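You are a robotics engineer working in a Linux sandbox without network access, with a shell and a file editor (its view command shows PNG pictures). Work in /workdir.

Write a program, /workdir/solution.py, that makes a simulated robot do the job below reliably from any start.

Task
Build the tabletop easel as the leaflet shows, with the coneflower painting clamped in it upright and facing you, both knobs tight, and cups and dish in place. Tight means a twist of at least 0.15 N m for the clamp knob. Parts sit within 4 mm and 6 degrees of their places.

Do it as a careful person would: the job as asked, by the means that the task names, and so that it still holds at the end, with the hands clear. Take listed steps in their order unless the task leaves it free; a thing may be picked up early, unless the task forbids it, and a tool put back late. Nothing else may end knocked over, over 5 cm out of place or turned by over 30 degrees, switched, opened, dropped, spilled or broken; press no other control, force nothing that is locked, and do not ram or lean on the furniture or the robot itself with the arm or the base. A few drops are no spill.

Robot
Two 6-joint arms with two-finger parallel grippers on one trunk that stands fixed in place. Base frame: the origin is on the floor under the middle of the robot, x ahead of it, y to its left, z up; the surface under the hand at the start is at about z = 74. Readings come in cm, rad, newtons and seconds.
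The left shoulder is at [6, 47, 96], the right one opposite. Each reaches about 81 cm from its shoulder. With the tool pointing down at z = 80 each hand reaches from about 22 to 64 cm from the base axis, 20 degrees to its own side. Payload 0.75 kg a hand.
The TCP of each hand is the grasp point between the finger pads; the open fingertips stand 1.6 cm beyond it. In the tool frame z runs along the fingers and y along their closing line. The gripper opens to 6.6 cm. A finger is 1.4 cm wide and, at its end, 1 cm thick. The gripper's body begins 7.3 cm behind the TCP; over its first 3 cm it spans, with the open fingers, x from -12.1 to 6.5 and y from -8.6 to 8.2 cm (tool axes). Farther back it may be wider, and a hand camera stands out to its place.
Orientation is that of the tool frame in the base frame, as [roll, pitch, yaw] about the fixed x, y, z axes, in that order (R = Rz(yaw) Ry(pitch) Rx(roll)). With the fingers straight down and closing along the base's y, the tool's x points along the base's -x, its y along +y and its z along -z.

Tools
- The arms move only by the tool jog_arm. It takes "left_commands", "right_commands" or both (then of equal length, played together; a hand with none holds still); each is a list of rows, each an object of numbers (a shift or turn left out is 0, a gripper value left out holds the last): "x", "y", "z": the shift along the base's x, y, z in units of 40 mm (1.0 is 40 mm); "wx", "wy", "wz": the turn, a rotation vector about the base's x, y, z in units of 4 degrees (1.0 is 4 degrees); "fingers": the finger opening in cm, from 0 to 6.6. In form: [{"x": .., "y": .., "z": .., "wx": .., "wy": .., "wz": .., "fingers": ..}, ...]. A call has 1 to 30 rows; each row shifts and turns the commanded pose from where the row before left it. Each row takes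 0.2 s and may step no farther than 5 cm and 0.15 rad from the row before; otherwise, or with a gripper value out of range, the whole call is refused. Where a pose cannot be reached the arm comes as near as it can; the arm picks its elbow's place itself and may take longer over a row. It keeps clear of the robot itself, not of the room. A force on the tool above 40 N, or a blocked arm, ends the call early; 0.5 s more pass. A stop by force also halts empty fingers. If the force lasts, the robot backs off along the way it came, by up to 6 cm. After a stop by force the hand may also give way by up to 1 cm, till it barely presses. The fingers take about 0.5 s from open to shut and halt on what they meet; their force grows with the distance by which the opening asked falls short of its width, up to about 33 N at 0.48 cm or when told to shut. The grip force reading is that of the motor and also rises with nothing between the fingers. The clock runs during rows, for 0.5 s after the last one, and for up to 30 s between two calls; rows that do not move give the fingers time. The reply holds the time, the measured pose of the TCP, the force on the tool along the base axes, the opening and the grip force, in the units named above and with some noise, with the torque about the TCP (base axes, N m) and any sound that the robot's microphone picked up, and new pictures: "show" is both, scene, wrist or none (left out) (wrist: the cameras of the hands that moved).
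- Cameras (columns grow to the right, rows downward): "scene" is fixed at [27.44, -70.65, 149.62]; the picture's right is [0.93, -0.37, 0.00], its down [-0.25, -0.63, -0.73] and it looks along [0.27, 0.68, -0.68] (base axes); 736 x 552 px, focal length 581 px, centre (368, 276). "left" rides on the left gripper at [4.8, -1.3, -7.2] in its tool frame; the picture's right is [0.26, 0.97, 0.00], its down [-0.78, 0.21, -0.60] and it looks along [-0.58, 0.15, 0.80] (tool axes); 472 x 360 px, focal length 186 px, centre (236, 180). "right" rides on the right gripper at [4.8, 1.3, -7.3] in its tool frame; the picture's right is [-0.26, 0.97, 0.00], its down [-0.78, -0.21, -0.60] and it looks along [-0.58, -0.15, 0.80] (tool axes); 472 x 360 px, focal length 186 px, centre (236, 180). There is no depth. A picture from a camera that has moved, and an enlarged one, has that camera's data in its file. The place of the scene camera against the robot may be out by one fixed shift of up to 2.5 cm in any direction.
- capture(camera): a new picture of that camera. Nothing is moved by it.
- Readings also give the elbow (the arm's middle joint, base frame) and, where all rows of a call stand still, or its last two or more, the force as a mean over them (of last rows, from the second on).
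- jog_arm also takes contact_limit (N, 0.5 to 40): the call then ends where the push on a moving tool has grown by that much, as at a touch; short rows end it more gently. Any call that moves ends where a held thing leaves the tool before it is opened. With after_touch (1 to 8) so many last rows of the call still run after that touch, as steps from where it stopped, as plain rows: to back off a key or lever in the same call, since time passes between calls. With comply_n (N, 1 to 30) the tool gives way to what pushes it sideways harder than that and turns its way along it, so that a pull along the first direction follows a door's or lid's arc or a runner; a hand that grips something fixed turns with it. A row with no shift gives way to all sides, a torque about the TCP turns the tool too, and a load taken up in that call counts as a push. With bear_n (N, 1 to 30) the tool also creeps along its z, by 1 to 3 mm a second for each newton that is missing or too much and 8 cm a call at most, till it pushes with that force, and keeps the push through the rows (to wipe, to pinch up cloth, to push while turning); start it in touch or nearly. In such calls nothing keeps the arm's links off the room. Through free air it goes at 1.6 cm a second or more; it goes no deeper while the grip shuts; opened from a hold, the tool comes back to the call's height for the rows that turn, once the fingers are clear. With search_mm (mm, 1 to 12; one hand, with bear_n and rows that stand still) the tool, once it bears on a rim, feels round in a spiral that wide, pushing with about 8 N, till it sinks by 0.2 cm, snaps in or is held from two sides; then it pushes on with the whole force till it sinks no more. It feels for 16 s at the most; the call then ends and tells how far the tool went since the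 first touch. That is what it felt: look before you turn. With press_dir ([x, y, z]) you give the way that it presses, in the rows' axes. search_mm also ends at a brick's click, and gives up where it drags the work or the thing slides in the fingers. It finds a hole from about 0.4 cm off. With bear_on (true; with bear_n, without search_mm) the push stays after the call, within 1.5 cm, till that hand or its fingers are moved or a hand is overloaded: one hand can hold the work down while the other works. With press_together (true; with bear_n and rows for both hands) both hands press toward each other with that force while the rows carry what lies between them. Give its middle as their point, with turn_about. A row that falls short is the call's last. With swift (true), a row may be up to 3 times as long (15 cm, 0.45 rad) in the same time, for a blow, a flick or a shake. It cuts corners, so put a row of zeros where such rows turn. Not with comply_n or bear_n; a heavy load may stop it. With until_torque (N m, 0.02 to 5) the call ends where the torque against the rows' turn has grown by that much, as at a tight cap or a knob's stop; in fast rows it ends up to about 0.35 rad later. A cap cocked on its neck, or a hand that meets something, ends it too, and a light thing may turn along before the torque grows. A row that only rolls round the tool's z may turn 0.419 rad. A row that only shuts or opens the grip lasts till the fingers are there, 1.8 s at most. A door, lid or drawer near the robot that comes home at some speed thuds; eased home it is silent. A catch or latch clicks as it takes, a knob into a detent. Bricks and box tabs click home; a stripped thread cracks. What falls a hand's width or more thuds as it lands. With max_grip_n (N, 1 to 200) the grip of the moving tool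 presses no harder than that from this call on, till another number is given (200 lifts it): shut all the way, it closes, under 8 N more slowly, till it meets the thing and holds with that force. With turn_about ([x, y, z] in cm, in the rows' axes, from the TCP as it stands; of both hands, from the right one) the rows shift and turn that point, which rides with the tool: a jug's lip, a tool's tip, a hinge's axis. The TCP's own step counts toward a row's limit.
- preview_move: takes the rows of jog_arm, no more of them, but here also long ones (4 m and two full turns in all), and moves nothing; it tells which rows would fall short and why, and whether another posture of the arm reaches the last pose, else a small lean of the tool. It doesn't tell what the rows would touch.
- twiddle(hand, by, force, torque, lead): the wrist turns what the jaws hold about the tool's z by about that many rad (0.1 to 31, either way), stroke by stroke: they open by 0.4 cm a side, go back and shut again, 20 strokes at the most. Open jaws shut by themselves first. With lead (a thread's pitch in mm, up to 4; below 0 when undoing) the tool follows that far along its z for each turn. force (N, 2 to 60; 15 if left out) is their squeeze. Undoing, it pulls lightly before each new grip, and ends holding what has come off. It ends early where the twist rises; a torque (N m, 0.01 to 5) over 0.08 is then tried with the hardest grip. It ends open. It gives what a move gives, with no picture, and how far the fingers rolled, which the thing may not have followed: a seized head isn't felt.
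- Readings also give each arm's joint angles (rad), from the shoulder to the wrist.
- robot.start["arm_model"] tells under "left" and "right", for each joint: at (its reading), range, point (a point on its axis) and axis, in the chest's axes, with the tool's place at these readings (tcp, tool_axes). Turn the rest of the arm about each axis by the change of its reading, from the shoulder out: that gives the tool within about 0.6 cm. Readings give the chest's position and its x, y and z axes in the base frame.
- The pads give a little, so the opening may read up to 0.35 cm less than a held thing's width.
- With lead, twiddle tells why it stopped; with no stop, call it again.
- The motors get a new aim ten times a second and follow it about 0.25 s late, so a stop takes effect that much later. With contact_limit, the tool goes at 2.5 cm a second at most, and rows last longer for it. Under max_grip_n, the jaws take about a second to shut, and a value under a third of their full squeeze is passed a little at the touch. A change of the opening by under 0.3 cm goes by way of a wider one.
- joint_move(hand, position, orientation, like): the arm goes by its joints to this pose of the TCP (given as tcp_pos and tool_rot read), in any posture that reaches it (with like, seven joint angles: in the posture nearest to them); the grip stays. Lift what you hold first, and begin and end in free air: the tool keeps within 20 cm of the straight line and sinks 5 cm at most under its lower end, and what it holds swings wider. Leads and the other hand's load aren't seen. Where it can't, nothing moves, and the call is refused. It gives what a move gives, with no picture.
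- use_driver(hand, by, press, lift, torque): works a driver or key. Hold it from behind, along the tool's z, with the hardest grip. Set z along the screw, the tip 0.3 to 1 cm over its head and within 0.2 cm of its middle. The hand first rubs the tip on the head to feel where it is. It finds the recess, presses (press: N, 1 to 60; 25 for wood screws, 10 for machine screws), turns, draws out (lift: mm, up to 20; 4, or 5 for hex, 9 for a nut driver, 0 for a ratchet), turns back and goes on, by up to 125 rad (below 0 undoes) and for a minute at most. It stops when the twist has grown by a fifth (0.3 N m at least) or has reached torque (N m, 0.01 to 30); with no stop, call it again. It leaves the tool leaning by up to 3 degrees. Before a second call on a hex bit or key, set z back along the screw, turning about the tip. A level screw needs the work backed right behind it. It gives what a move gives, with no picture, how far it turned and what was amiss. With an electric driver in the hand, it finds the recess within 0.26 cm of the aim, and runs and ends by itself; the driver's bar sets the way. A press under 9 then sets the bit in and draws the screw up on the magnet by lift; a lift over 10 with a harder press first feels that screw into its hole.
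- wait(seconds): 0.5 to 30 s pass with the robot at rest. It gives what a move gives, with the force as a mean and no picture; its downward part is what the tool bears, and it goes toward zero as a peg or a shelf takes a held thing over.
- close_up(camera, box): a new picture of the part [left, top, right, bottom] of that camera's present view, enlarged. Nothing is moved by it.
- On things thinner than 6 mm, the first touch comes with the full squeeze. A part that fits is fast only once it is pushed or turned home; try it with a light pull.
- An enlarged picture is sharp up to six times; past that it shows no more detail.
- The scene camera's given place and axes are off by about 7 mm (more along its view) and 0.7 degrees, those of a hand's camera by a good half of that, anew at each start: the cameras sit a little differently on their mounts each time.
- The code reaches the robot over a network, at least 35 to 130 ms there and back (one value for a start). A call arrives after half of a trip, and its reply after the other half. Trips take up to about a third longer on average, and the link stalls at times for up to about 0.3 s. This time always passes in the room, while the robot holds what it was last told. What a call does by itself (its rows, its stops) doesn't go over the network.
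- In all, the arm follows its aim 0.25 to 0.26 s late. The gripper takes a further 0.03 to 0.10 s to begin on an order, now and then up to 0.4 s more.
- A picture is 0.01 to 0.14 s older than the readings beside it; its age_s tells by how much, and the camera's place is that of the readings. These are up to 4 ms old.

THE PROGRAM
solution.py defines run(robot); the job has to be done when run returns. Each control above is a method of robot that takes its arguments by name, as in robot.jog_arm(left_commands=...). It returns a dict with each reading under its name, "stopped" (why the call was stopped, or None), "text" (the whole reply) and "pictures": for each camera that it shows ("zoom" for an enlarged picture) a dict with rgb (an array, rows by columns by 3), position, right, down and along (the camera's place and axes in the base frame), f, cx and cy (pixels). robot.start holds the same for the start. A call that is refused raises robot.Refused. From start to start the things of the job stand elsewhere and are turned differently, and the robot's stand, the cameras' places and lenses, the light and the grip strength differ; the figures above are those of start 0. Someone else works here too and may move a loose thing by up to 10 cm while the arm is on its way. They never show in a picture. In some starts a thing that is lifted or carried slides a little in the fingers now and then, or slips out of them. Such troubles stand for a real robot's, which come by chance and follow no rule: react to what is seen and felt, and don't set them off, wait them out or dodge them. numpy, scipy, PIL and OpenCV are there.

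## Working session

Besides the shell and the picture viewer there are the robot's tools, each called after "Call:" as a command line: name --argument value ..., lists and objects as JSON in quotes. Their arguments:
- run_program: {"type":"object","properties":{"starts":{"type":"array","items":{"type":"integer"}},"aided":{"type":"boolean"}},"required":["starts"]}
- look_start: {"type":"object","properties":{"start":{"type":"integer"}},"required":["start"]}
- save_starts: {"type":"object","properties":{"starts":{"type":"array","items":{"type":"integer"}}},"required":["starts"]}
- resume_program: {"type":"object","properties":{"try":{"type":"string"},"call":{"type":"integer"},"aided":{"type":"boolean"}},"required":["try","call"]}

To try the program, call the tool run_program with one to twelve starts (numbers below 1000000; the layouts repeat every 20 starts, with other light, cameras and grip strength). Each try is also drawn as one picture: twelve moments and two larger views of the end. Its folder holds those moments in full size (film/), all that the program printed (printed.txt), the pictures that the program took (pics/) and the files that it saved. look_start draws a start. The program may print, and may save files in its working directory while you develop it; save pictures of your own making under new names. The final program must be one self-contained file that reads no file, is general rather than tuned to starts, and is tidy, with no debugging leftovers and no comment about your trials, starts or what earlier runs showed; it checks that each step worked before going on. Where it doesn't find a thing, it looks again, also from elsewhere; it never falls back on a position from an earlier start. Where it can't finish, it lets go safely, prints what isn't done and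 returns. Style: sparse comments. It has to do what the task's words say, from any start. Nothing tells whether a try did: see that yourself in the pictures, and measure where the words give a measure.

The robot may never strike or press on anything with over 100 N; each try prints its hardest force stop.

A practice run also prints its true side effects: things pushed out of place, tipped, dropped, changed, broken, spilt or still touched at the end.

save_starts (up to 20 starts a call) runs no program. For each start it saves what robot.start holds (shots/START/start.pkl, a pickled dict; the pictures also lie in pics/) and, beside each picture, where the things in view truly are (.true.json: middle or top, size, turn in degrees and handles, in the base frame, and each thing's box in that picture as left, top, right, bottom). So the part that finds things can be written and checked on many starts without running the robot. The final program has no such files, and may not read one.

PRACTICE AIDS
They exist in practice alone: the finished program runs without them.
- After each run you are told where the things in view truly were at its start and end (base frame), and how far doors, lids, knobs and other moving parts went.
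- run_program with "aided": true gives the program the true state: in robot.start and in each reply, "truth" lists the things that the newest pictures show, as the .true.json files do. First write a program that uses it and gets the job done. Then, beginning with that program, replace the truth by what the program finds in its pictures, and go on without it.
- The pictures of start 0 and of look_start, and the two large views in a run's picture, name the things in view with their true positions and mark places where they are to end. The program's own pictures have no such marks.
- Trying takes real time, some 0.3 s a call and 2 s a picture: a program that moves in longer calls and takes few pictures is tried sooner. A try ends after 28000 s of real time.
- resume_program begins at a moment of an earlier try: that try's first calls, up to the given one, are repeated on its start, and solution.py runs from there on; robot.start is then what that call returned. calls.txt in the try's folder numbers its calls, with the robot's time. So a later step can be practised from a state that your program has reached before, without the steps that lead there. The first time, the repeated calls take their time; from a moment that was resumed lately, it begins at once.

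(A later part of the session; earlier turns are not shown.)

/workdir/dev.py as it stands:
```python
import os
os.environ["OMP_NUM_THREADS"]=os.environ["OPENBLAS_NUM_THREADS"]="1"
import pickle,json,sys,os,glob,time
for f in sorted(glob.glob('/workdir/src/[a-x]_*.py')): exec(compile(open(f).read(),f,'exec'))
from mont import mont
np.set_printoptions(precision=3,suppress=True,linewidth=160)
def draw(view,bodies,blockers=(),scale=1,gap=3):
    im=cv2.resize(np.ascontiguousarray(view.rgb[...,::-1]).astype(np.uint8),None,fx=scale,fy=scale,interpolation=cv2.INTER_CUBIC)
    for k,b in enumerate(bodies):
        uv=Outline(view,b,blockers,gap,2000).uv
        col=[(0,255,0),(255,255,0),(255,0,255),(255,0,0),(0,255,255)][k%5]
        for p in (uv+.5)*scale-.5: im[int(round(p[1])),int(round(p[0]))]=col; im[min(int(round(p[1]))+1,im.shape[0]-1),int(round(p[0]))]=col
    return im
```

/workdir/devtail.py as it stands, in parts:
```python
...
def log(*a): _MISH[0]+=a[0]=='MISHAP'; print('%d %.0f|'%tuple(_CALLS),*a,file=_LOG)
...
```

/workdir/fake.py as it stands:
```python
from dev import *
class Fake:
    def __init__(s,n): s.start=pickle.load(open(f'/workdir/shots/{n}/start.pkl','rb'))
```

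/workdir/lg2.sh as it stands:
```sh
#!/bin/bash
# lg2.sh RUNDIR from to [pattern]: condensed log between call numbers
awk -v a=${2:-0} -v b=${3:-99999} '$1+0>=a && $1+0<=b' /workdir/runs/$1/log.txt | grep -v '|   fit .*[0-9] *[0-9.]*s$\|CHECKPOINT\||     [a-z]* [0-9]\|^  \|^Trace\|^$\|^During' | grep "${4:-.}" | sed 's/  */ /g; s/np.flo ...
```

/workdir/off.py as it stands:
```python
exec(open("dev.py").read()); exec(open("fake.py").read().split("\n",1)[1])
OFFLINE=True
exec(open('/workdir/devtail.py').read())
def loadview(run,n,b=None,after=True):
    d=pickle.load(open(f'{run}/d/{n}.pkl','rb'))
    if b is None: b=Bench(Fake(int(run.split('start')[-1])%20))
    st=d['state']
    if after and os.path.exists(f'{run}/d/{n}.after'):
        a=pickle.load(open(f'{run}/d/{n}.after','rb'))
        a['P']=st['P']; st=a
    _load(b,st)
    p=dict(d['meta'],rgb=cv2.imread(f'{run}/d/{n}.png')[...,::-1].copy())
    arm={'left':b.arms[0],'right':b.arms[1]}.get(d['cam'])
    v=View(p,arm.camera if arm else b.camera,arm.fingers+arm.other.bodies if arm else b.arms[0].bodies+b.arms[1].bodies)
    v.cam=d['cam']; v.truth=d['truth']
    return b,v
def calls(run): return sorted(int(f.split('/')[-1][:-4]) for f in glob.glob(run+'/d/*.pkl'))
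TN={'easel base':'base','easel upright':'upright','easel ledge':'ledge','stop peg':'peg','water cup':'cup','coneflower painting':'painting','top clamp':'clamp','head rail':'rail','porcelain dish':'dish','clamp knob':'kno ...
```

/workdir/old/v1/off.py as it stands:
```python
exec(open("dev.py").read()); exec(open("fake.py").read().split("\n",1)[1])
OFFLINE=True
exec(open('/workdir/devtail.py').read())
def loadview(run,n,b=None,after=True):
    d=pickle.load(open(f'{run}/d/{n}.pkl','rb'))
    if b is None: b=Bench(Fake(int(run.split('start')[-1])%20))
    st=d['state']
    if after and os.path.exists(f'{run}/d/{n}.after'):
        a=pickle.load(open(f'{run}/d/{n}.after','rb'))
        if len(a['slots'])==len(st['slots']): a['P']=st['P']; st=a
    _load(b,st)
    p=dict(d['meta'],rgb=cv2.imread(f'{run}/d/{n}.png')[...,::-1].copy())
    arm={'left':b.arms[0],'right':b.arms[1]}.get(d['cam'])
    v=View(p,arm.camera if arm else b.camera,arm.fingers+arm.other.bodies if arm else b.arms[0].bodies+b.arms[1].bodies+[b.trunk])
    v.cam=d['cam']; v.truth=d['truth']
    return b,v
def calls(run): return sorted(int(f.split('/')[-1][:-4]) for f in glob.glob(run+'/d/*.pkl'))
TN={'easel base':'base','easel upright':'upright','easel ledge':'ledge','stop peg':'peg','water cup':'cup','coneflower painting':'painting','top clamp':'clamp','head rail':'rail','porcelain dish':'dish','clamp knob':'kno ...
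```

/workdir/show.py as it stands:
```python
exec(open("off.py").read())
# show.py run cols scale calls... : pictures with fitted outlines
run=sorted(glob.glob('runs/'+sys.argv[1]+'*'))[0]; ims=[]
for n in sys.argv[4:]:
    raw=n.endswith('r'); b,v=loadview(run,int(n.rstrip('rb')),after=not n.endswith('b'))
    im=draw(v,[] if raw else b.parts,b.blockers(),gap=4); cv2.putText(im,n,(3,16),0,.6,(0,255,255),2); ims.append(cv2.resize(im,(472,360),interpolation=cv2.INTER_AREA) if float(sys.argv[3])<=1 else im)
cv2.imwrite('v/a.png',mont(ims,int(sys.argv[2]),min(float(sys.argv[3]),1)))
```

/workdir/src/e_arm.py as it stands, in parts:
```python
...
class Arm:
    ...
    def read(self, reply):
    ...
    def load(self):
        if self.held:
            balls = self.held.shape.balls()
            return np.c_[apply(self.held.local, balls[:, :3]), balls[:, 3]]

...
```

```bash
cd /workdir && grep -l "held thing left" runs/*/log.txt | tr '\n' ' '; grep -h "SOUND" runs/028_*/log.txt | head; python - <<'E'
import glob
for r in ('028_start14','028_start8'):
    cs=sorted(int(f.split('/')[-1][:-4]) for f in glob.glob('/workdir/runs/'+r+'/d/*.pkl'))
    print([c for c in cs if (1360<c<1445 if '14' in r else 1436<c<1476)])
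E
awk '$1>=1365 && $1<=1372' runs/028_start14/moves.txt | cut -c1-200; W=200 ./lg2.sh 028_start14 1436 1500 | grep -v "EASEL\|CHECK" | head -20
```

```text
runs/022_start10/log.txt runs/024_start17/log.txt runs/024_start37/log.txt runs/024_start8/log.txt runs/028_start14/log.txt runs/028_start8/log.txt 763 1203| SOUND heard: thud, thud
764 1204| SOUND heard: thud
[1362, 1363, 1364, 1365, 1369, 1370, 1371, 1375, 1376, 1377, 1378, 1379, 1380, 1382, 1383, 1384, 1386, 1387, 1393, 1394, 1397, 1398, 1403, 1404, 1405, 1408, 1409, 1410, 1412, 1413, 1418, 1419, 1427, 1428, 1429, 1430, 1434, 1435, 1436, 1438, 1439, 1440, 1441, 1442]
[1439, 1440, 1441, 1443, 1444, 1449, 1450, 1456, 1457, 1458, 1459, 1463, 1464, 1465, 1468, 1469, 1470, 1471, 1472, 1473, 1474, 1475]
1366 jog_arm ('r', [-0.23, -0.09, 2.38, 0.18, 0.89, -0.29], [-1.6, -1.11, 2.5, -0.0, 0.49, -0.0], [1.4, 0.2, 3.5], 6.59) 
1367 jog_arm ('r', [-1.65, -1.11, 2.5, 0.11, 0.5, -0.12], [-1.6, -1.11, 2.5, -0.0, 0.49, -0.0], [-0.6, -2.0, 2.2], 6.59) 
1368 jog_arm ('l', [-0.12, 0.51, 1.69, -0.7, 0.92, 1.79], [-0.12, 0.48, 1.67, -0.69, 0.93, 1.78], [0.9, -0.1, -6.2], 5.78) 
1372 jog_arm ('l', [-0.12, 0.5, 1.69, -0.69, 0.92, 1.78], [-0.12, 0.48, 1.67, -0.69, 0.93, 1.78], [3.4, 0.0, -4.3], 6.57) 
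1436 2776| trace cup 0.00 482 0.19 0.09
1436 2776| trace cup 0.46 529 0.22 0.32
1492 2844| STEP cup -1
1492 2844| PLAN cup [('1.7', 'l', 'NoneType'), ('5.3', 'r', 'NoneType')]
1492 2844| hold left [0. 0. 2.5] z [ 0.18 -0.18 -0.97] y [0.71 0.71 0. ] q [-0.88 0.33 1.88 0.27 0.81 -1.32]
```

```bash
cd /workdir && grep -n "SOUND" runs/028_*/log.txt | cut -c1-100; python show.py 028_start14 4 1 1369 1370 1382 1384 1418 1419 1427r 1441; W=200 ./lg2.sh 028_start14 1492 1560 | grep -v "EASEL\|CHECK" | head -20;  W=200 ./lg2.sh 028_start14 1436 1492 "." | head
```

```text
runs/028_start9/log.txt:673:763 1203| SOUND heard: thud, thud
runs/028_start9/log.txt:675:764 1204| SOUND heard: thud
1492 2844| STEP cup -1
1492 2844| PLAN cup [('1.7', 'l', 'NoneType'), ('5.3', 'r', 'NoneType')]
1492 2844| hold left [0. 0. 2.5] z [ 0.18 -0.18 -0.97] y [0.71 0.71 0. ] q [-0.88 0.33 1.88 0.27 0.81 -1.32]
1501 2862| closing, off by [ 0.02 -0.08 0.07] [-6.6 5.7 4. ]
1502 2864| gap 4.01 for 4.20
1505 2866| PLAN cup [('0.7', 'l', 'NoneType')]
1505 2866| hold left [-0. -0. 2.38] z [ 0.18 -0.18 -0.97] y [0.71 0.71 0. ] q [-0.84 0.43 1.87 0.3 0.71 -1.33]
1513 2882| sight 3 off [0.22 0.03 2.32] [-0.19 0.24 -0.09]
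1522 2893| sight 3 off [-0.18 0.15 0.61] [ 0.38 0.25 -0.29]
1531 2903| sight 3 off [ 0.02 -0.11 0.41] [-0.23 0.01 0.12]
1532 2906| entered to 0.35 [ 0.04 -0.1 ] [ 1. -1.9 6.6]
1536 2908| sight 3 off [-0. -0.11 0.56] [ 0.08 -0.06 -0.22]
1544 2916| sight 3 off [-0.04 0.01 0.25] [-0.16 0.23 0.27]
1545 2919| entered to 0.38 [-0.02 -0.04] [-0.1 0. 2.9]
1549 2921| sight 3 off [-0.03 -0.07 0.64] [-0.18 -0.06 -0.22]
1558 2930| sight 3 off [ 0.17 -0.23 0.43] [-0.4 -0.34 0.16]
1559 2933| entered to -0.00 [ 0.09 -0.22] [-3.5 5.7 7. ]
1436 2776| trace cup 0.00 482 0.19 0.09
1436 2776| trace cup 0.46 529 0.22 0.32
1448 2809| EASEL 0.75 [-5.25 0.15] 0.7
1451 2809| CHECK upright 0.60 [-0. -0. -0.14 0.03 0.17 1.41]
1454 2809| CHECK upright 0.70 [-0.07 0.01 -0.13 -0.2 0.25 1.26]
1457 2809| CHECK peg 0.82 [-0.04 -0.02 0.09 1.44 -3.75 0.54]
1460 2809| CHECK peg 0.79 [ 0.01 0.11 0.08 0.76 -4.11 -0.78]
1463 2809| CHECK ledge 0.62 [ 0.12 0.01 0.06 -0.15 -5.17 0.04]
1466 2809| CHECK painting 0.66 [ 0.07 -0.07 0.14 -0.07 3.79 0.14]
1469 2809| CHECK clamp 0.47 [ 0.02 0.01 -0.03 -0.1 3.2 0.08]
```

View /workdir/v/a.png

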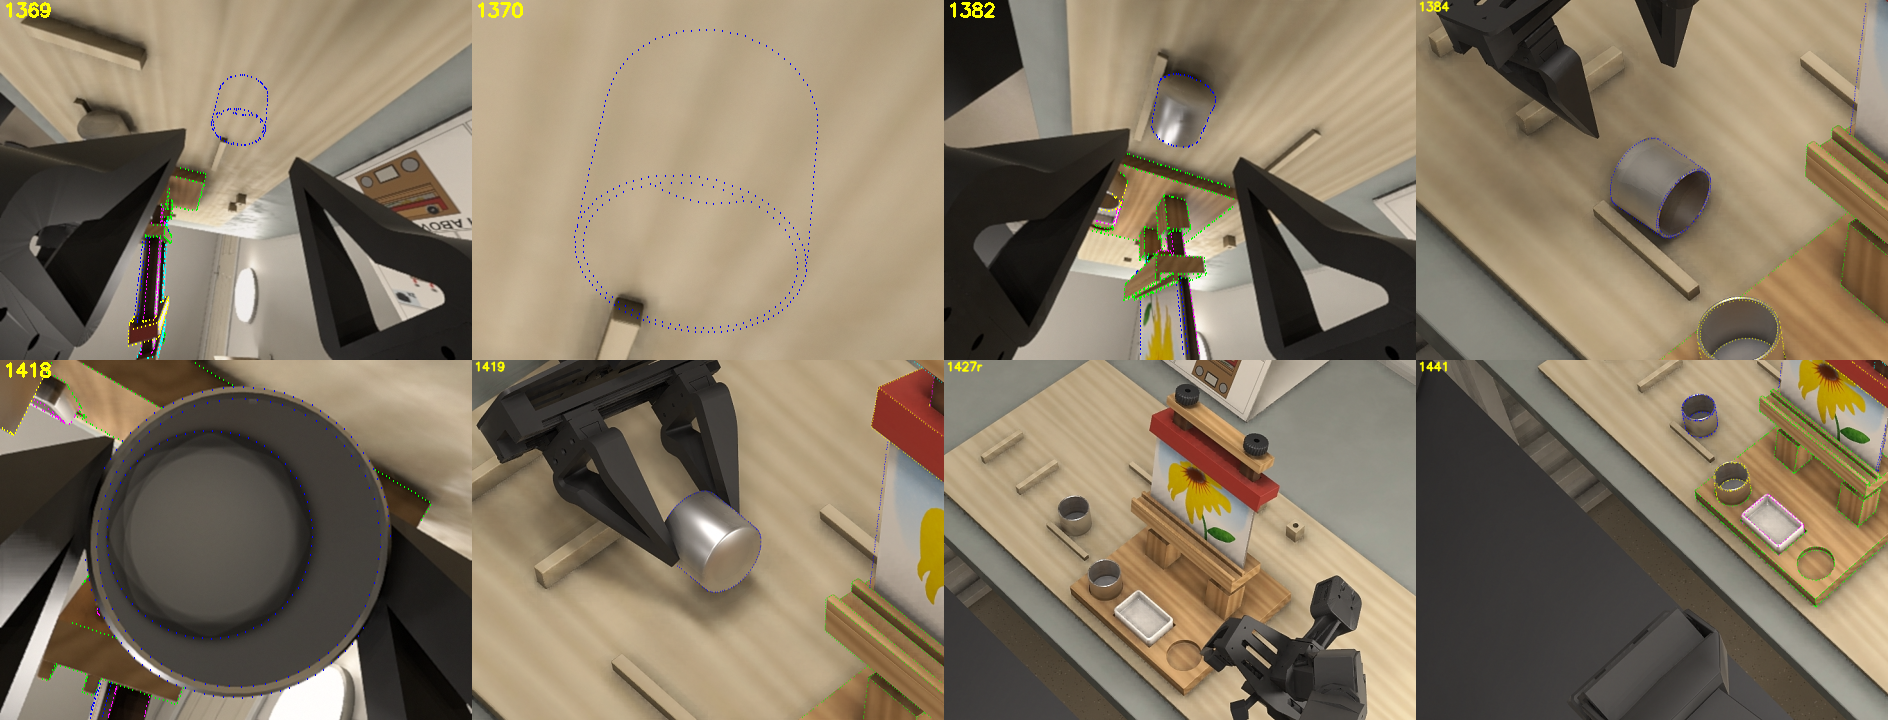

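```bash
cd /workdir && for s in 4 7 13 11 14 8; do echo "== $s: $(grep -h "STEP\|CHECKPOINT seen" runs/028_start$s/log.txt | sed 's/^[0-9]* \([0-9]*\)| \(STEP\|CHECKPOINT\) \(...\)[a-z]*.*/\3\1/' | tr '\n' ' ') end $(tail -1 runs/028_start$s/calls.txt)"; done; n=$(grep "STEP knob" runs/028_start7/log.txt | head -1 | cut -d' ' -f1); W=150 ./lg2.sh 028_start7 $n 9999 "HEIGHT\|STROKE\|strokes\|holding\|REVIEW\|POKE\|STEP\|on stud\|REST" | head -75
```

```text
== 4: see95 upr95 upr169 peg245 peg317 led414 pai513 cla580 rai637 kno729 kno1434 dis2057 dis2143 dis2265 cup2351 cup2428  end 1408 2538.1 s jog_arm
== 7: see97 upr140 upr202 peg272 peg356 led446 pai525 cla592 rai653 kno762 kno1340 dis1905 cup2005 cup2066  end 1200 2153.8 s jog_arm
== 13: see85 upr85 upr157 peg248 peg304 led394 pai496 cla555 rai616 kno710 kno1855 dis2694 dis2778 dis2877 dis2933 dis3029 dis3094 cup3129 cup3182  end 1933 3265.4 s jog_arm
== 11: see98 upr280 upr374 peg456 peg527 led594 pai706 cla777 rai845 kno944 kno1618 dis2301 dis2392 dis2557 cup2617 cup2692  end 1584 2805.6 s jog_arm
== 14: see100 upr149 upr219 peg297 peg550 led658 pai772 cla976 rai1040 kno1098 kno1837 dis2480 cup2555 cup2628 cup2659 cup2844  end 1652 3022.3 s jog_arm
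== 8: see98 upr196 upr268 peg362 peg448 led512 pai580 cla804 rai904 kno1011 kno2168 dis2756 cup2814 cup2885 cup2956  end 1613 3070.6 s jog_arm
522 762| STEP knob 1
562 831| on stud [-0.02 0.01 0.63 -0.01 0. -1.04] [-9.6 3.1 -1.1]
566 835| REST knob [ -0.01 0.01 0.62 -1.44 0.52 -59.47]
566 835| strokes left 120 [ 0.68 0.18 -0.71]
573 865| holding down right [ 0.12 0.18 -0.98] -1.0647060795766237 [ -5.2 -10.4 17.4]
575 865| HEIGHT 0.633 easel [-5.47 0.11] 0.6 [(95.0, 102.9)]
578 875| STROKE True [-0.01 -0.07 0.01] [-13.9 5.1 -0.5] raw 0.23 gap 2.52 twist 0.32
583 890| STROKE True [ 0.13 -0.01 0.12] [-11.5 4.1 0. ] raw 0.24 gap 2.60 twist 0.32
588 905| STROKE True [-0.03 -0.02 0.03] [-14. 5.2 -0.1] raw 0.25 gap 2.41 twist 0.34
592 912| HEIGHT 0.557 easel [-5.45 0.06] 0.4 [(99.0, 102.8)]
596 922| STROKE True [0.04 0.06 0.09] [-15.4 6.3 0.2] raw 0.31 gap 2.54 twist 0.42
603 940| STROKE True [ 0.07 -0.1 0.13] [-15.5 4.6 0.1] raw 0.24 gap 2.56 twist 0.34
609 956| STROKE True [ 0.11 -0.13 0.07] [-15.2 5.2 -0.2] raw 0.25 gap 2.40 twist 0.36
613 963| HEIGHT 0.448 easel [-5.47 0.07] 0.5 [(101.0, 102.7)]
618 974| STROKE True [ 0.12 -0.09 0.09] [-14.2 5.2 0. ] raw 0.26 gap 2.54 twist 0.36
624 991| STROKE True [0.12 0.06 0.08] [-14.8 6.3 0.2] raw 0.25 gap 2.55 twist 0.36
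629 1006| STROKE True [ 0.14 -0.02 0.08] [-14.6 6.3 0.7] raw 0.23 gap 2.42 twist 0.34
639 1027| REVIEW peg [-0. 0.04 -0.02 1.52 -2.51 -0.2 ]
646 1042| REVIEW peg [-0.01 0.04 0.08 -1.41 -1.28 0.05]
648 1042| strokes left 120 [ 0.68 0.18 -0.71]
653 1064| holding down right [ 0.23 0.06 -0.97] -1.1019427866485074 [-6.2 -6.2 18.9]
655 1064| HEIGHT 0.323 easel [-5.46 0.11] 0.6 [(103.0, 102.6)]
658 1074| STROKE True [ 0.2 -0.03 -0.06] [-14. 6.1 0. ] raw 0.22 gap 2.55 twist 0.34
664 1090| STROKE True [0.16 0.03 0.05] [-14.9 5. -0.7] raw 0.21 gap 2.52 twist 0.32
671 1108| STROKE True [0.16 0.02 0.02] [-14.8 5.6 0.7] raw 0.22 gap 2.41 twist 0.34
674 1115| HEIGHT 0.203 easel [-5.46 0.12] 0.6 [(104.0, 102.5)]
677 1124| STROKE True [ 0.12 -0.01 0.03] [-15.2 5.9 -0.2] raw 0.22 gap 2.57 twist 0.34
683 1141| STROKE True [ 0.15 -0.05 0.05] [-14.4 5.1 0.5] raw 0.20 gap 2.54 twist 0.31
688 1156| STROKE True [ 0.18 0.03 -0.03] [-14.1 5.5 0.6] raw 0.25 gap 2.45 twist 0.37
691 1162| HEIGHT 0.097 easel [-5.45 0.13] 0.6 [(104.0, 102.4)]
695 1173| STROKE False [ 0.18 -0.08 0.27] [-15.2 6.6 -3.6] raw 0.21 gap 4.15 twist 0.30
698 1185| STROKE False [ 0.12 -0.12 0.22] [-15.1 6.1 -4.1] raw 0.20 gap 4.15 twist 0.28
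702 1198| STROKE True [ 0.02 -0.02 -0.08] [-14.3 6.6 0.3] raw 0.23 gap 2.58 twist 0.34
709 1216| STROKE True [0.15 0.03 0.1 ] [-15.6 6.2 0.3] raw 0.25 gap 2.50 twist 0.36
715 1233| STROKE True [ 0.35 0.19 -0.21] [-16.1 5.9 0.5] raw 0.62 gap 2.47 twist 0.80
718 1240| HEIGHT 0.024 easel [-5.48 0.18] 0.7 [(109.0, 102.3)]
723 1252| STROKE True [0.1 0.02 0.09] [-14.8 5. 0.4] raw 0.54 gap 2.43 twist 0.64
728 1267| STROKE True [ 0.17 -0.03 0.07] [-16.1 6.4 -0.6] raw 0.33 gap 2.46 twist 0.45
735 1285| STROKE True [0. 0.01 0.02] [-13.9 5.2 -0.2] raw 0.32 gap 2.49 twist 0.41
738 1292| HEIGHT 0.033 easel [-5.54 0.22] 0.7 [(92.0, 102.3)]
743 1303| STROKE True [ 0.38 0.11 -0.1 ] [-15.9 5.8 -0.5] raw 0.50 gap 2.40 twist 0.67
753 1322| REVIEW peg [-0.01 0.01 0.06 1.68 -2.8 -0.18]
760 1340| REVIEW peg [ 0.02 -0.03 0.06 -0.87 -2.63 0.2 ]
764 1340| STEP knob -1
796 1395| on stud [-0.04 -0.01 0.55 -0. 0. -1.04] [-17.3 10.9 -4.2]
801 1400| REST knob [ -0.01 -0.03 0.55 -0.53 0.6 -59.95]
801 1400| strokes right 90 [ 0. 0.87 -0.5 ]
806 1420| holding down left [ 0.17 0.05 -0.98] -1.0870693547605015 [-1.4 -0.3 19.2]
808 1420| HEIGHT 0.563 easel [-5.39 0.17] 0.5 [(105.0, 102.9)]
812 1431| STROKE True [-0.05 -0.07 0.07] [ -7.8 -16.5 -3.3] raw 0.31 gap 2.49 twist 0.44
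817 1445| STROKE True [-0.13 -0.02 0.01] [ -8. -15.8 -4. ] raw 0.23 gap 2.45 twist 0.36
824 1461| STROKE True [0.01 0.02 0.07] [ -7.3 -17.4 -2.3] raw 0.32 gap 2.45 twist 0.46
829 1474| STROKE True [-0.13 -0.03 0.01] [ -7.6 -17.1 -4.4] raw 0.23 gap 2.43 twist 0.36
833 1480| HEIGHT 0.484 easel [-5.34 0.14] 0.6 [(112.0, 102.8)]
836 1489| STROKE True [-0.04 -0.02 -0.02] [ -7.1 -16.5 -3. ] raw 0.26 gap 2.41 twist 0.40
841 1502| STROKE True [-0.04 -0.04 0.06] [ -7.8 -16. -3.8] raw 0.25 gap 2.41 twist 0.37
846 1516| STROKE True [-0.14 -0.07 0. ] [ -6.7 -15.9 -2.4] raw 0.34 gap 2.40 twist 0.46
851 1530| STROKE True [-0.06 -0.04 0.15] [ 5.2 10.1 8.6] raw -0.18 gap 2.42 twist -0.25
855 1535| HEIGHT 0.374 easel [-5.32 0.13] 0.7 [(115.0, 102.7)]
859 1546| STROKE True [ 0.04 -0.04 0.07] [ -5.9 -14.2 -0.5] raw 0.29 gap 2.41 twist 0.40
864 1559| STROKE True [-0.12 -0.03 -0.01] [-3.9 -9.1 -0.5] raw 0.18 gap 2.39 twist 0.26
869 1573| STROKE True [-0.16 -0.07 0.02] [ -3.9 -10.9 0.7] raw 0.32 gap 2.37 twist 0.40
874 1586| STROKE True [-0.11 -0.01 0.02] [ -5.2 -12. 0.5] raw 0.26 gap 2.40 twist 0.36
884 1605| REVIEW peg [ 0.04 0.04 0.09 1.73 -2.58 -0.34]
891 1621| REVIEW peg [ 0.01 -0.01 0.1 -1.01 -2.64 0.05]
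893 1621| strokes right 90 [ 0. 0.87 -0.5 ]
899 1647| holding down left [ 0.14 0.16 -0.98] -1.1341406376958787 [-2.9 0.7 21. ]
901 1647| HEIGHT 0.279 easel [-5.39 0.14] 0.5 [(116.0, 102.6)]
904 1656| STROKE True [-0.02 -0.03 -0.14] [ -6.8 -16.1 -3.9] raw 0.30 gap 2.42 twist 0.46
909 1670| STROKE True [-0.19 -0.03 -0.02] [ -7.2 -16.5 -4. ] raw 0.29 gap 2.40 twist 0.42
915 1684| STROKE True [ 0.03 -0.01 0.05] [ -6.7 -15.4 -4.8] raw 0.31 gap 2.43 twist 0.44
920 1698| STROKE True [-0.12 0.03 0.06] [ -7.1 -16.9 -3.5] raw 0.34 gap 2.44 twist 0.47
924 1703| HEIGHT 0.196 easel [-5.38 0.15] 0.5 [(117.0, 102.5)]
926 1711| STROKE False [ 0.08 -0.13 0.14] [ -7.8 -18.3 -3.7] raw 0.24 gap 4.33 twist 0.38
929 1723| STROKE False [ 0.05 -0.03 0.09] [ -7.9 -18.5 -3.2] raw 0.28 gap 4.33 twist 0.43
```

```bash
cd /workdir && python - <<'E'
import re
for s in (4,7,13,11,14,8):
    out=''
    for l in open('runs/028_start%d/log.txt'%s):
        if 'STEP knob' in l: print(out[-330:]); out='%d K '%s
        if 'STEP dish' in l: break
        m=re.search(r'STROKE (\w+).*twist (\S+)',l)
        if m: out+=('%d '%round(100*float(m[2])) if m[1]=='True' else 'i%d '%round(100*float(m[2])))
        m=re.search(r'HEIGHT (\S+).*\[\((\S+),',l)
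        if m: out+='[%.2f y%s] '%(float(m[1]),m[2][:-2])
        m=re.search(r'strokes (\w+) (\d+)',l)
        if m: out+='<%s%s> '%(m[1][0],m[2])
        if 'POKE' in l: out+='POKE '
        if 'MISHAP' in l: out+='MISHAP '
    print(out[-330:])
E
for s in 4 7 13 11 14 8; do echo "== $s"; grep "CHECK " runs/028_start$s/log.txt | tail -13 | sed 's/.*CHECK //; s/  */ /g' | awk '{printf "%s %s | ", substr($1,1,3), $2} END{print ""}'; done; grep "CHECK " runs/028_start7/log.txt | tail -13 | sed 's/.*CHECK //; s/  */ /g'
```

```text
POKE 
4 K <l120> [0.59 y71] 37 40 25 [0.51 y73] 36 40 35 [0.40 y74] 46 42 35 POKE POKE POKE POKE <l120> [0.29 y75] 43 42 45 [0.18 y75] i41 i40 43 43 41 [0.08 y78] 43 42 66 [-0.00 y101] 45 67 59 POKE POKE 
4 K <r120> [0.60 y21] 40 42 42 [0.50 y21] 40 46 41 [0.40 y22] 45 41 42 POKE <r120> [0.27 y22] 41 43 42 [0.16 y22] i37 i36 43 43 43 [0.06 y23] 42 38 49 [-0.04 y36] 53 83 84 [-0.04 y-81] 62 

7 K <l120> [0.63 y95] 32 32 34 [0.56 y99] 42 34 36 [0.45 y101] 36 36 34 <l120> [0.32 y103] 34 32 34 [0.20 y104] 34 31 37 [0.10 y104] i30 i28 34 36 80 [0.02 y109] 64 45 41 [0.03 y92] 67 
7 K <r90> [0.56 y105] 44 36 46 36 [0.48 y112] 40 37 46 -25 [0.37 y115] 40 26 40 36 <r90> [0.28 y116] 46 42 44 47 [0.20 y117] i38 i43 49 47 45 37 [0.08 y116] 43 51 46 87 [0.02 y118] 65 105 

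-21] 27 27 28 28 25 29 [0.48 y-18] 34 28 32 29 32 31 [0.40 y-12] 24 32 28 37 33 35 POKE POKE POKE POKE POKE POKE POKE <l60> [0.29 y-7] 30 32 27 19 27 31 [0.20 y-5] i30 i36 28 35 37 33 36 31 [0.11 y2] 31 30 27 28 31 36 [0.00 y6] 93 35 36 39 41 42 [-0.00 y-61] 39 41 44 45 43 43 [-0.01 y-63] 46 50 50 54 69 POKE POKE POKE POKE POKE 
13 K <r90> [0.62 y59] 27 29 27 32 [0.57 y65] 35 19 31 30 [0.49 y67] 22 30 33 28 <r90> [0.37 y69] 36 37 35 36 [0.29 y69] 42 39 39 38 [0.17 y69] i32 i35 41 33 40 59 <r90> [0.04 y70] i29 i31 73 37 38 42 [0.07 y17] 39 41 47 43 [0.09 y14] 52 POKE POKE POKE 

11 K <l120> [0.65 y29] 44 38 48 [0.53 y41] 47 41 44 [0.40 y51] 47 47 45 POKE POKE POKE POKE <l90> [0.31 y55] 37 39 39 42 [0.20 y68] 35 35 33 35 [0.14 y73] i30 i30 37 38 31 51 [0.04 y76] 90 86 
11 K <r120> [0.64 y-150] 47 44 46 [0.57 y-141] 43 45 46 [0.44 y-140] 45 41 44 <r120> [0.33 y-139] 47 39 44 [0.23 y-137] 43 45 44 [0.12 y-135] i40 i43 41 34 58 [0.01 y-126] 31 42 75 [-0.02 y157] 77 73 

14 K <l120> [0.56 y71] 39 35 36 [0.42 y73] 42 35 42 [0.33 y74] 43 32 37 POKE POKE POKE POKE <l120> [0.28 y76] 41 37 38 [0.18 y78] i27 i38 38 38 37 [0.10 y82] 39 36 60 [-0.01 y99] 74 51 82 
14 K <r120> [0.58 y174] 36 44 43 [0.50 y176] 42 44 39 [0.39 y178] 42 41 45 POKE POKE POKE POKE <r120> [0.29 y-180] 43 40 42 [0.19 y-177] i44 i43 46 43 45 [0.09 y-176] 49 41 63 [-0.03 y-169] 54 70 89 

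8 K <l120> [0.58 y134] 36 33 34 [0.49 y136] 36 31 36 [0.42 y137] 38 36 40 POKE POKE POKE POKE POKE POKE POKE POKE <l120> [0.28 y141] 34 35 31 [0.18 y142] i34 i33 39 35 32 [0.10 y144] 41 35 52 [-0.01 y146] 44 40 46 [-0.01 y54] 47 47 51 [0.01 y45] 49 39 41 POKE POKE POKE POKE <l120> [-0.01 y6] i33 i28 85 90 86 POKE POKE 
8 K <r120> [0.54 y176] 41 35 47 [0.43 y176] 49 34 40 [0.34 y176] 43 36 40 <r120> [0.27 y177] 40 39 39 [0.17 y178] i35 i39 46 42 40 [0.07 y179] 38 41 58 [-0.02 y-171] 78 57 
== 4
upr 0.71 | upr 0.84 | peg 0.81 | peg 0.92 | led 0.76 | pai 0.78 | cla 0.71 | rai 0.82 | kno 0.71 | kno 0.78 | dis 0.82 | cup 0.93 | cup 0.91 | 
== 7
upr 0.83 | upr 0.70 | peg 0.92 | peg 0.64 | led 0.46 | pai 0.68 | cla 0.52 | rai 0.51 | kno 0.66 | kno 0.68 | dis 0.66 | cup 0.51 | cup 0.87 | 
== 13
upr 0.71 | upr 0.72 | peg 0.83 | peg 0.65 | led 0.66 | pai 0.55 | cla 0.72 | rai 0.68 | kno 0.67 | kno 0.63 | dis 0.79 | cup 0.72 | cup 0.65 | 
== 11
upr 0.67 | upr 0.77 | peg 0.95 | peg 0.86 | led 0.78 | pai 0.82 | cla 0.70 | rai 0.76 | kno 0.68 | kno 0.76 | dis 0.89 | cup 0.88 | cup 0.91 | 
== 14
upr 0.76 | upr 0.76 | peg 0.80 | peg 0.00 | led 0.71 | pai 0.76 | cla 0.72 | rai 0.66 | kno 0.79 | kno 0.75 | dis 0.84 | cup 0.76 | cup 0.87 | 
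== 8
upr 0.66 | upr 0.62 | peg 0.53 | peg 0.44 | led 0.47 | pai 0.54 | cla 0.47 | rai 0.40 | kno 0.58 | kno 0.56 | dis 0.57 | cup 0.41 | cup 0.93 | 
upright 0.83 [-0.01 -0.01 -0.18 -0. 0.32 1.22]
upright 0.70 [ 0.02 0.03 -0.2 -0.04 0.12 -0.34]
peg 0.92 [-0.02 0.04 0.08 -0.88 -2.06 -0.65]
peg 0.64 [ 0.09 -0.03 0.14 1.5 -3.89 0.76]
ledge 0.46 [ 0.07 -0. 0.07 -0.14 -4.68 0. ]
painting 0.68 [ 0.12 0.1 0.17 -0.07 4.01 0.15]
clamp 0.52 [-0.05 0.02 -0.11 -0.15 4.52 0.13]
rail 0.51 [ 0.02 0.03 -0.05 -0.05 -0.92 -0.78]
knob 0.66 [ 0.01 0.03 -0.04 -0.62 -0.02 -61.97]
knob 0.68 [ 0.11 0.05 -0.07 1.43 -1.63 -63.6 ]
dish 0.66 [ 0.04 0.01 0.1 0.07 -1.38 0.04]
cup 0.51 [ 0. -0.02 -0.05 2.7 -1.1 -0.6 ]
cup 0.87 [-0.02 0.01 0.01 0.28 0.4 0.47]
```

View /workdir/runs/028_start14/film.png

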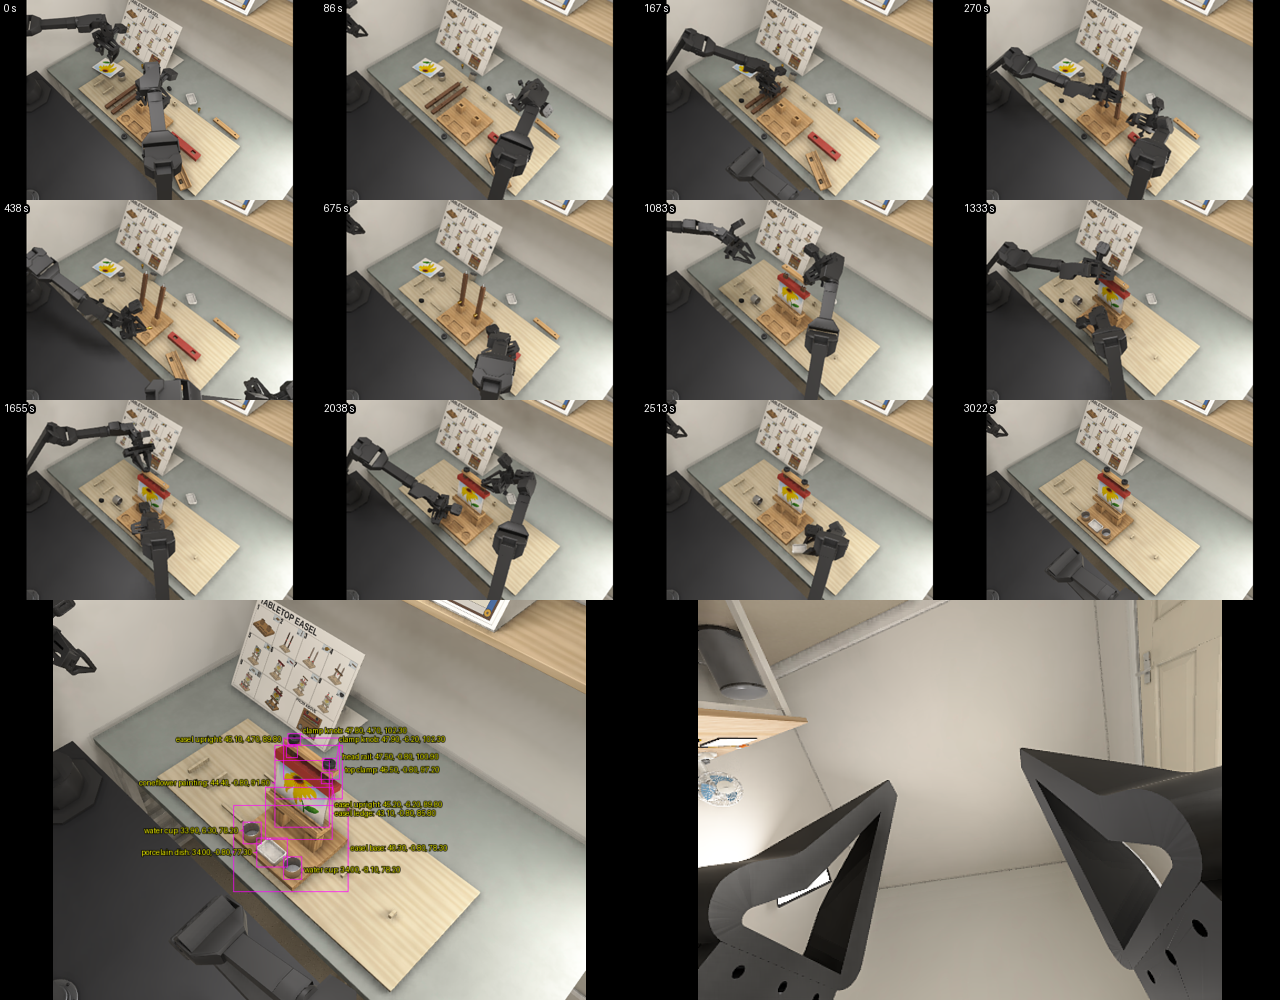

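```bash
cd /workdir && python - <<'E'
import re
for s in (4,7,13,11,14,8):
    out=''
    for l in open('runs/028_start%d/log.txt'%s):
        if 'STEP knob' in l or 'STEP peg' in l: out+='\n%d %s '%(s,l.split('|')[1].strip())
        if 'STEP ledge' in l: out+=' (ledge) '
        if 'STEP dish' in l: out+=' (dish) '
        m=re.search(r'(REVIEW|REST) peg \[(.*)\]',l)
        if m: out+='%s%.2f '%(m[1][2].lower(),float(m[2].split()[2]))
        m=re.search(r'strokes (\w+) (\d+)',l)
        if m: out+='<%s%s> '%(m[1][0],m[2])
        m=re.search(r'POKE (\w+) out (\S+) went (\S+) (\S+)',l)
        if m: out+='P%s(%s,%.0f) '%(m[1][0],m[3],float(m[4]))
        if 'MISHAP' in l: out+='MISHAP '
    print(out)
E
```

```text
4 STEP peg 1 s0.06 
4 STEP peg -1 s0.18 v0.22 Pr(0.77,6) v0.11  (ledge) 
4 STEP knob 1 <l120> v0.20 Pr(0.75,7) v0.47 Pr(1.07,12) v0.57 Pr(1.16,11) v0.67 Pr(1.15,7) v0.10 <l120> v0.13 v0.18 Pl(0.67,5) v0.36 Pl(0.84,12) v0.10 
4 STEP knob -1 <r120> v0.14 v0.20 Pl(0.66,5) v0.14 <r120> v0.16 v0.13  (dish) MISHAP  (dish) MISHAP  (dish) 

7 STEP peg 1 s0.10 
7 STEP peg -1 s0.14  (ledge) 
7 STEP knob 1 <l120> v-0.02 v0.08 <l120> v0.06 v0.06 
7 STEP knob -1 <r90> v0.09 v0.10 <r90> v0.11 v0.09  (dish) 

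13 STEP peg 1 s0.11 
13 STEP peg -1 s0.11  (ledge) 
13 STEP knob 1 <l60> v0.34 Pr(0.94,11) v0.38 Pr(0.96,6) v0.21 Pr(0.83,7) v0.45 Pr(1.10,9) v0.23 Pl(0.70,4) v0.67 Pl(1.09,6) v0.32 Pr(0.77,7) v0.09 <l60> v0.20 Pr(0.79,9) v0.34 Pr(0.93,14) v0.81 Pr(1.42,9) v0.19 Pr(0.77,12) v0.20 Pr(0.62,7) v0.12 
13 STEP knob -1 <r90> v0.16 v0.03 <r90> v0.15 v0.13 <r90> v0.17 Pr(0.77,8) v0.32 Pr(0.80,10) v0.25 Pr(0.93,1) v0.15 v-0.05  (dish) MISHAP  (dish) MISHAP  (dish) MISHAP  (dish) MISHAP  (dish) MISHAP  (dish) 

11 STEP peg 1 s0.12 
11 STEP peg -1 s0.14  (ledge) 
11 STEP knob 1 <l120> v0.16 v0.18 Pl(0.71,11) v0.35 Pl(0.85,3) v0.58 Pl(1.12,10) v0.34 Pl(0.90,3) <l90> v0.02 v0.04 
11 STEP knob -1 <r120> v0.08 v0.14 <r120> v0.12 v0.13  (dish) MISHAP  (dish) MISHAP  (dish) 

14 STEP peg 1 s0.10 
14 STEP peg -1 s0.14  (ledge) 
14 STEP knob 1 <l120> v-0.03 v0.19 Pr(0.61,3) v0.22 Pr(0.64,4) v0.44 Pr(0.95,7) v0.24 Pr(0.66,12) <l120> v-0.01 v0.15 
14 STEP knob -1 <r120> v0.13 v0.17 Pr(0.75,13) v0.48 Pr(0.89,10) v0.41 Pr(0.96,3) v0.20 Pr(0.72,7) <r120> v0.12 v0.14  (dish) MISHAP MISHAP 

8 STEP peg 1 s-0.23 
8 STEP peg -1 s0.09  (ledge) 
8 STEP knob 1 <l120> v0.81 Pr(1.07,7) v0.65 Pr(0.98,4) v0.62 Pr(0.87,5) v0.65 Pr(0.92,6) v0.24 Pl(0.66,12) v0.48 Pl(0.97,5) v0.43 Pl(0.91,3) v0.46 Pl(0.90,7) <l120> v0.18 Pl(0.71,6) v0.30 Pl(0.92,9) v0.46 Pl(1.03,10) v0.44 Pl(0.92,3) <l120> v-0.02 v0.21 Pl(0.65,3) v0.28 Pl(0.83,3) v0.16 
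8 STEP knob -1 <r120> v0.15 <r120> v0.01 v0.09  (dish) MISHAP 
```

```bash
cd /workdir && cat > t36.py <<'E'
exec(open("off.py").read())
run='runs/'+sys.argv[1]; cs=calls(run)
for l in open(run+'/log.txt'):
    if 'REVIEW peg' in l or 'POKE' in l:
        n=int(l.split()[0]); m=max(c for c in cs if c<=n); tr={}
        for c in [c for c in cs if m-3<=c<=m]:
            for t in pickle.load(open(f'{run}/d/{c}.pkl','rb'))['truth'] or ():
                if t['name'] in('stop peg','easel base','easel upright'): tr[t['name'][-3:],t['centre'][1]>[x for x in [0]][0]+float(sys.argv[2])]=np.round(t['centre'],1)
        print(l.strip()[:60],{k[0]+'LR'[not k[1]]:(float(v[0]),float(v[2])) for k,v in sorted(tr.items())} if 'REVIEW' in l else l.strip()[-25:])
E
python - <<'E'
import pickle
d=pickle.load(open('/workdir/runs/028_start4/d/1109.pkl','rb')); print([(t['name'],t['centre']) for t in d['truth'] if 'base' in t['name']])
E
python t36.py 028_start4 0 | sed -n 4,24p | sed 's/  */ /g' | cut -c1-220
```

```text
[('easel base', [40.7, -0.5, 78.3])]
622 1008| REVIEW peg [ 0.02 -0.02 0.2 1.46 -2.53 -0.06 {'aseR': (40.2, 78.3), 'ghtR': (45.1, 89.8), 'ghtL': (45.0, 89.8), 'pegR': (43.2, 83.9), 'pegL': (43.1, 83.9)}
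628 1020| POKE right out 0.21 went 0.75 6.821674090846408 46408 [ -7.9 -10.5 6.8]
634 1025| REVIEW peg [-0.04 -0.02 0.47 -2.74 -3.32 1.07 {'aseR': (40.2, 78.3), 'ghtR': (45.1, 89.8), 'ghtL': (45.0, 89.8), 'pegR': (43.2, 83.9), 'pegL': (43.1, 83.9)}
640 1036| POKE right out 0.48 went 1.07 11.75083734920909 09098 [ -8.8 -11.2 7. ]
646 1042| REVIEW peg [ 0.06 -0.03 0.57 2.51 -0.15 -0.17 {'aseR': (40.2, 78.3), 'ghtR': (45.1, 89.8), 'ghtL': (45.0, 89.8), 'pegR': (43.2, 83.9), 'pegL': (43.1, 83.9)}
653 1056| POKE right out 0.57 went 1.16 11.1120391579032 79032 [ -8.6 -11.2 6.8]
659 1063| REVIEW peg [ 0.01 -0.17 0.67 0.09 -3.26 -0.32 {'aseR': (40.2, 78.3), 'ghtR': (45.1, 89.8), 'ghtL': (45.0, 89.8), 'pegR': (43.2, 83.9), 'pegL': (43.1, 83.9)}
665 1075| POKE right out 0.68 went 1.15 6.725414514307813 07813 [ -8.7 -10.4 6. ]
673 1093| REVIEW peg [ 0.02 -0.01 0.1 -0.96 -2.73 -0.1 {'aseR': (40.2, 78.3), 'ghtR': (45.1, 89.8), 'ghtL': (45.0, 89.8), 'pegR': (43.2, 83.9), 'pegL': (43.1, 83.9)}
782 1388| REVIEW peg [-0.04 0.06 0.13 -1.25 -1.35 -0.11 {'aseR': (40.4, 78.3), 'ghtR': (45.3, 89.8), 'ghtL': (45.2, 89.8), 'pegR': (43.4, 83.9), 'pegL': (43.3, 83.9)}
787 1395| REVIEW peg [-0.01 0.02 0.18 -0.48 -1.63 -0.03 {'aseR': (40.4, 78.3), 'ghtR': (45.3, 89.8), 'ghtL': (45.2, 89.8), 'pegR': (43.4, 83.9), 'pegL': (43.3, 83.9)}
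793 1408| POKE left out 0.18 went 0.67 5.113623452972174 52972174 [-8.8 11. 7.2]
799 1414| REVIEW peg [ 0.01 -0.01 0.36 -1.84 -2.26 0.17 {'aseR': (40.4, 78.3), 'ghtR': (45.3, 89.8), 'ghtL': (45.2, 89.8), 'pegR': (43.4, 83.9), 'pegL': (43.3, 83.9)}
806 1428| POKE left out 0.37 went 0.84 12.152456332415152 32415152 [-8.8 11.5 6.3]
812 1434| REVIEW peg [-0.02 -0. 0.1 0.24 0.66 -0.17 {'aseR': (40.4, 78.3), 'ghtR': (45.3, 89.8), 'ghtL': (45.2, 89.8), 'pegR': (43.4, 83.9), 'pegL': (43.3, 83.9)}
926 1693| REVIEW peg [-0.02 0.03 0.14 0.02 -3.04 -0.14 {'aseR': (40.5, 78.3), 'ghtR': (45.3, 89.8), 'ghtL': (45.3, 89.8), 'pegR': (43.4, 83.9), 'pegL': (43.4, 83.9)}
933 1709| REVIEW peg [-0. 0.04 0.2 -1.03 -2.25 -0.27 {'aseR': (40.5, 78.3), 'ghtR': (45.3, 89.8), 'ghtL': (45.3, 89.8), 'pegR': (43.4, 83.9), 'pegL': (43.4, 83.9)}
940 1726| POKE left out 0.20 went 0.66 5.026986537122241 37122241 [-9.3 12.2 7.1]
946 1732| REVIEW peg [ 0.01 -0.06 0.14 0.21 -2.52 -0.06 {'aseR': (40.5, 78.3), 'ghtR': (45.3, 89.8), 'ghtL': (45.3, 89.8), 'pegR': (43.5, 83.9), 'pegL': (43.4, 83.9)}
1058 2042| REVIEW peg [-0.11 -0.03 0.16 1.07 -3. 0.0 {'aseR': (40.5, 78.3), 'ghtR': (45.4, 89.8), 'ghtL': (45.3, 89.8), 'pegR': (43.5, 83.9), 'pegL': (43.4, 83.9)}
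1065 2057| REVIEW peg [-0.03 0.03 0.13 -0.4 -1.33 -0.1 {'aseR': (40.5, 78.3), 'ghtR': (45.4, 89.8), 'ghtL': (45.3, 89.8), 'pegR': (43.5, 83.9), 'pegL': (43.4, 83.9)}
```

```bash
cd /workdir && cat > t36.py <<'E'
exec(open("off.py").read())
for r in sys.argv[1:]:
  run='runs/'+r; cs=calls(run); out=[]
  for l in open(run+'/log.txt'):
    if 'REVIEW peg' in l or 'REST peg' in l:
        n=int(l.split()[0]); m=max(c for c in cs if c<=n); tr=[]
        for c in [c for c in cs if m-4<=c<=m]:
            tr+=pickle.load(open(f'{run}/d/{c}.pkl','rb'))['truth'] or []
        ups=[np.array(t['centre']) for t in tr if t['name']=='easel upright']; d={}
        for t in tr:
            if t['name']=='stop peg' and ups:
                u=min(ups,key=lambda u:abs(u[1]-t['centre'][1]))
                if abs(u[1]-t['centre'][1])<1 and t['centre'][2]>80: d['LR'[int(u[1]<np.mean([min(x[1] for x in ups),max(x[1] for x in ups)]))]]=u[0]-t['centre'][0]-1.9
        b,v=loadview(run,m-(v0:=0)); 
        for c in [c for c in cs if m-1<=c<=m]:
            b,v=loadview(run,c)
            if v.cam!='scene': break
        s=(inv(b.base.T)@v.camera.T)[:3,3]; 
        out.append('%d %.2f (%s) az%.0f'%(n,float(l.split('[')[1].split()[2]),' '.join('%s%.1f'%kv for kv in sorted(d.items())),np.degrees(np.arctan2(abs(abs(s[1])-5.5),2-s[0]))))
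  print(r,' | '.join(out))
E
python t36.py 028_start8 028_start13 028_start11 028_start14
```

```text
028_start8 248 -0.23 (L-0.0) az43 | 298 0.09 (L-0.0 R0.2) az39 | 785 0.81 (L0.1 R0.4) az25 | 800 0.65 (L0.1 R0.2) az28 | 814 0.62 (L0.1 R0.0) az14 | 826 0.65 (L0.1 R0.0) az34 | 840 0.24 (L-0.0 R-0.0) az55 | 855 0.48 (L-0.0 R-0.0) az13 | 867 0.43 (L-0.0 R-0.0) az31 | 879 0.46 (L-0.0 R-0.0) az22 | 1039 0.18 (L-0.0 R-0.1) az36 | 1051 0.30 (L0.0 R-0.0) az42 | 1063 0.46 (L-0.0 R-0.0) az24 | 1075 0.44 (L-0.0 R-0.0) az39 | 1130 -0.02 (L-0.0 R-0.0) az8 | 1135 0.21 (L-0.0 R-0.0) az36 | 1147 0.28 (L-0.0 R-0.0) az35 | 1159 0.16 (L-0.0 R-0.0) az39 | 1286 0.15 (L-0.0 R-0.0) az33 | 1390 0.01 (L-0.0 R0.0) az11 | 1395 0.09 (L-0.0 R0.0) az22
028_start13 178 0.11 (L0.0) az35 | 248 0.11 (L0.0 R0.0) az56 | 698 0.34 (L-0.0 R-0.0) az18 | 712 0.38 (L-0.1 R-0.0) az27 | 724 0.21 (L-0.0 R-0.0) az22 | 736 0.45 (L-0.0 R0.0) az18 | 751 0.23 (L-0.0 R-0.0) az32 | 766 0.67 (L0.0 R-0.0) az25 | 781 0.32 (L0.0 R-0.0) az30 | 799 0.09 (L0.0 R-0.0) az56 | 1027 0.20 (L-0.0 R-0.0) az20 | 1039 0.34 (L-0.0 R-0.0) az24 | 1054 0.81 (L-0.0 R0.0) az19 | 1066 0.19 (L-0.0 R-0.0) az15 | 1080 0.20 (L0.1 R-0.0) az56 | 1096 0.12 (L-0.0 R-0.0) az59 | 1251 0.16 (L0.0 R0.0) az57 | 1258 0.03 (L0.0 R0.0) az50 | 1352 0.15 (L0.0 R-0.1) az60 | 1359 0.13 (L0.0 R-0.1) az55 | 1439 0.17 (L-0.0 R-0.0) az57 | 1452 0.32 (L-0.0 R-0.0) az11 | 1464 0.25 (L-0.0 R0.1) az22 | 1477 0.15 (L-0.0 R-0.0) az22 | 1484 -0.05 (L-0.0 R-0.0) az30
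028_start11 313 0.12 (L0.0) az21 | 363 0.14 (L-0.0 R-0.0) az34 | 750 0.16 (L-0.0 R-0.0) az26 | 757 0.18 (L-0.0 R-0.0) az58 | 771 0.35 (L-0.0 R-0.0) az36 | 784 0.58 (L-0.0 R-0.0) az28 | 796 0.34 (L-0.0 R-0.0) az29 | 928 0.02 (L-0.0 R-0.1) az29 | 935 0.04 (L-0.0 R-0.1) az40 | 1088 0.08 (L-0.1 R-0.1) az53 | 1095 0.14 (L-0.1 R-0.1) az54 | 1214 0.12 (L-0.1 R-0.0) az66 | 1221 0.13 (L-0.1 R-0.0) az55
028_start14 312 0.10 (L0.0) az6 | 381 0.14 (L-0.1 R0.0) az52 | 838 -0.03 (L-0.0 R-0.0) az25 | 845 0.19 (L-0.0 R-0.0) az66 | 858 0.22 (L-0.0 R-0.0) az35 | 870 0.44 (L-0.0 R-0.0) az27 | 883 0.24 (L-0.0 R-0.0) az30 | 991 -0.01 (L-0.0 R-0.1) az24 | 998 0.15 (L-0.0 R-0.1) az70 | 1118 0.13 (L-0.0 R-0.0) az28 | 1125 0.17 (L-0.0 R-0.0) az64 | 1138 0.48 (L-0.0 R-0.0) az24 | 1152 0.41 (L-0.0 R-0.0) az19 | 1164 0.20 (L-0.0 R-0.0) az25 | 1265 0.12 (L-0.0 R0.0) az26 | 1272 0.14 (L-0.0 R0.0) az61
```

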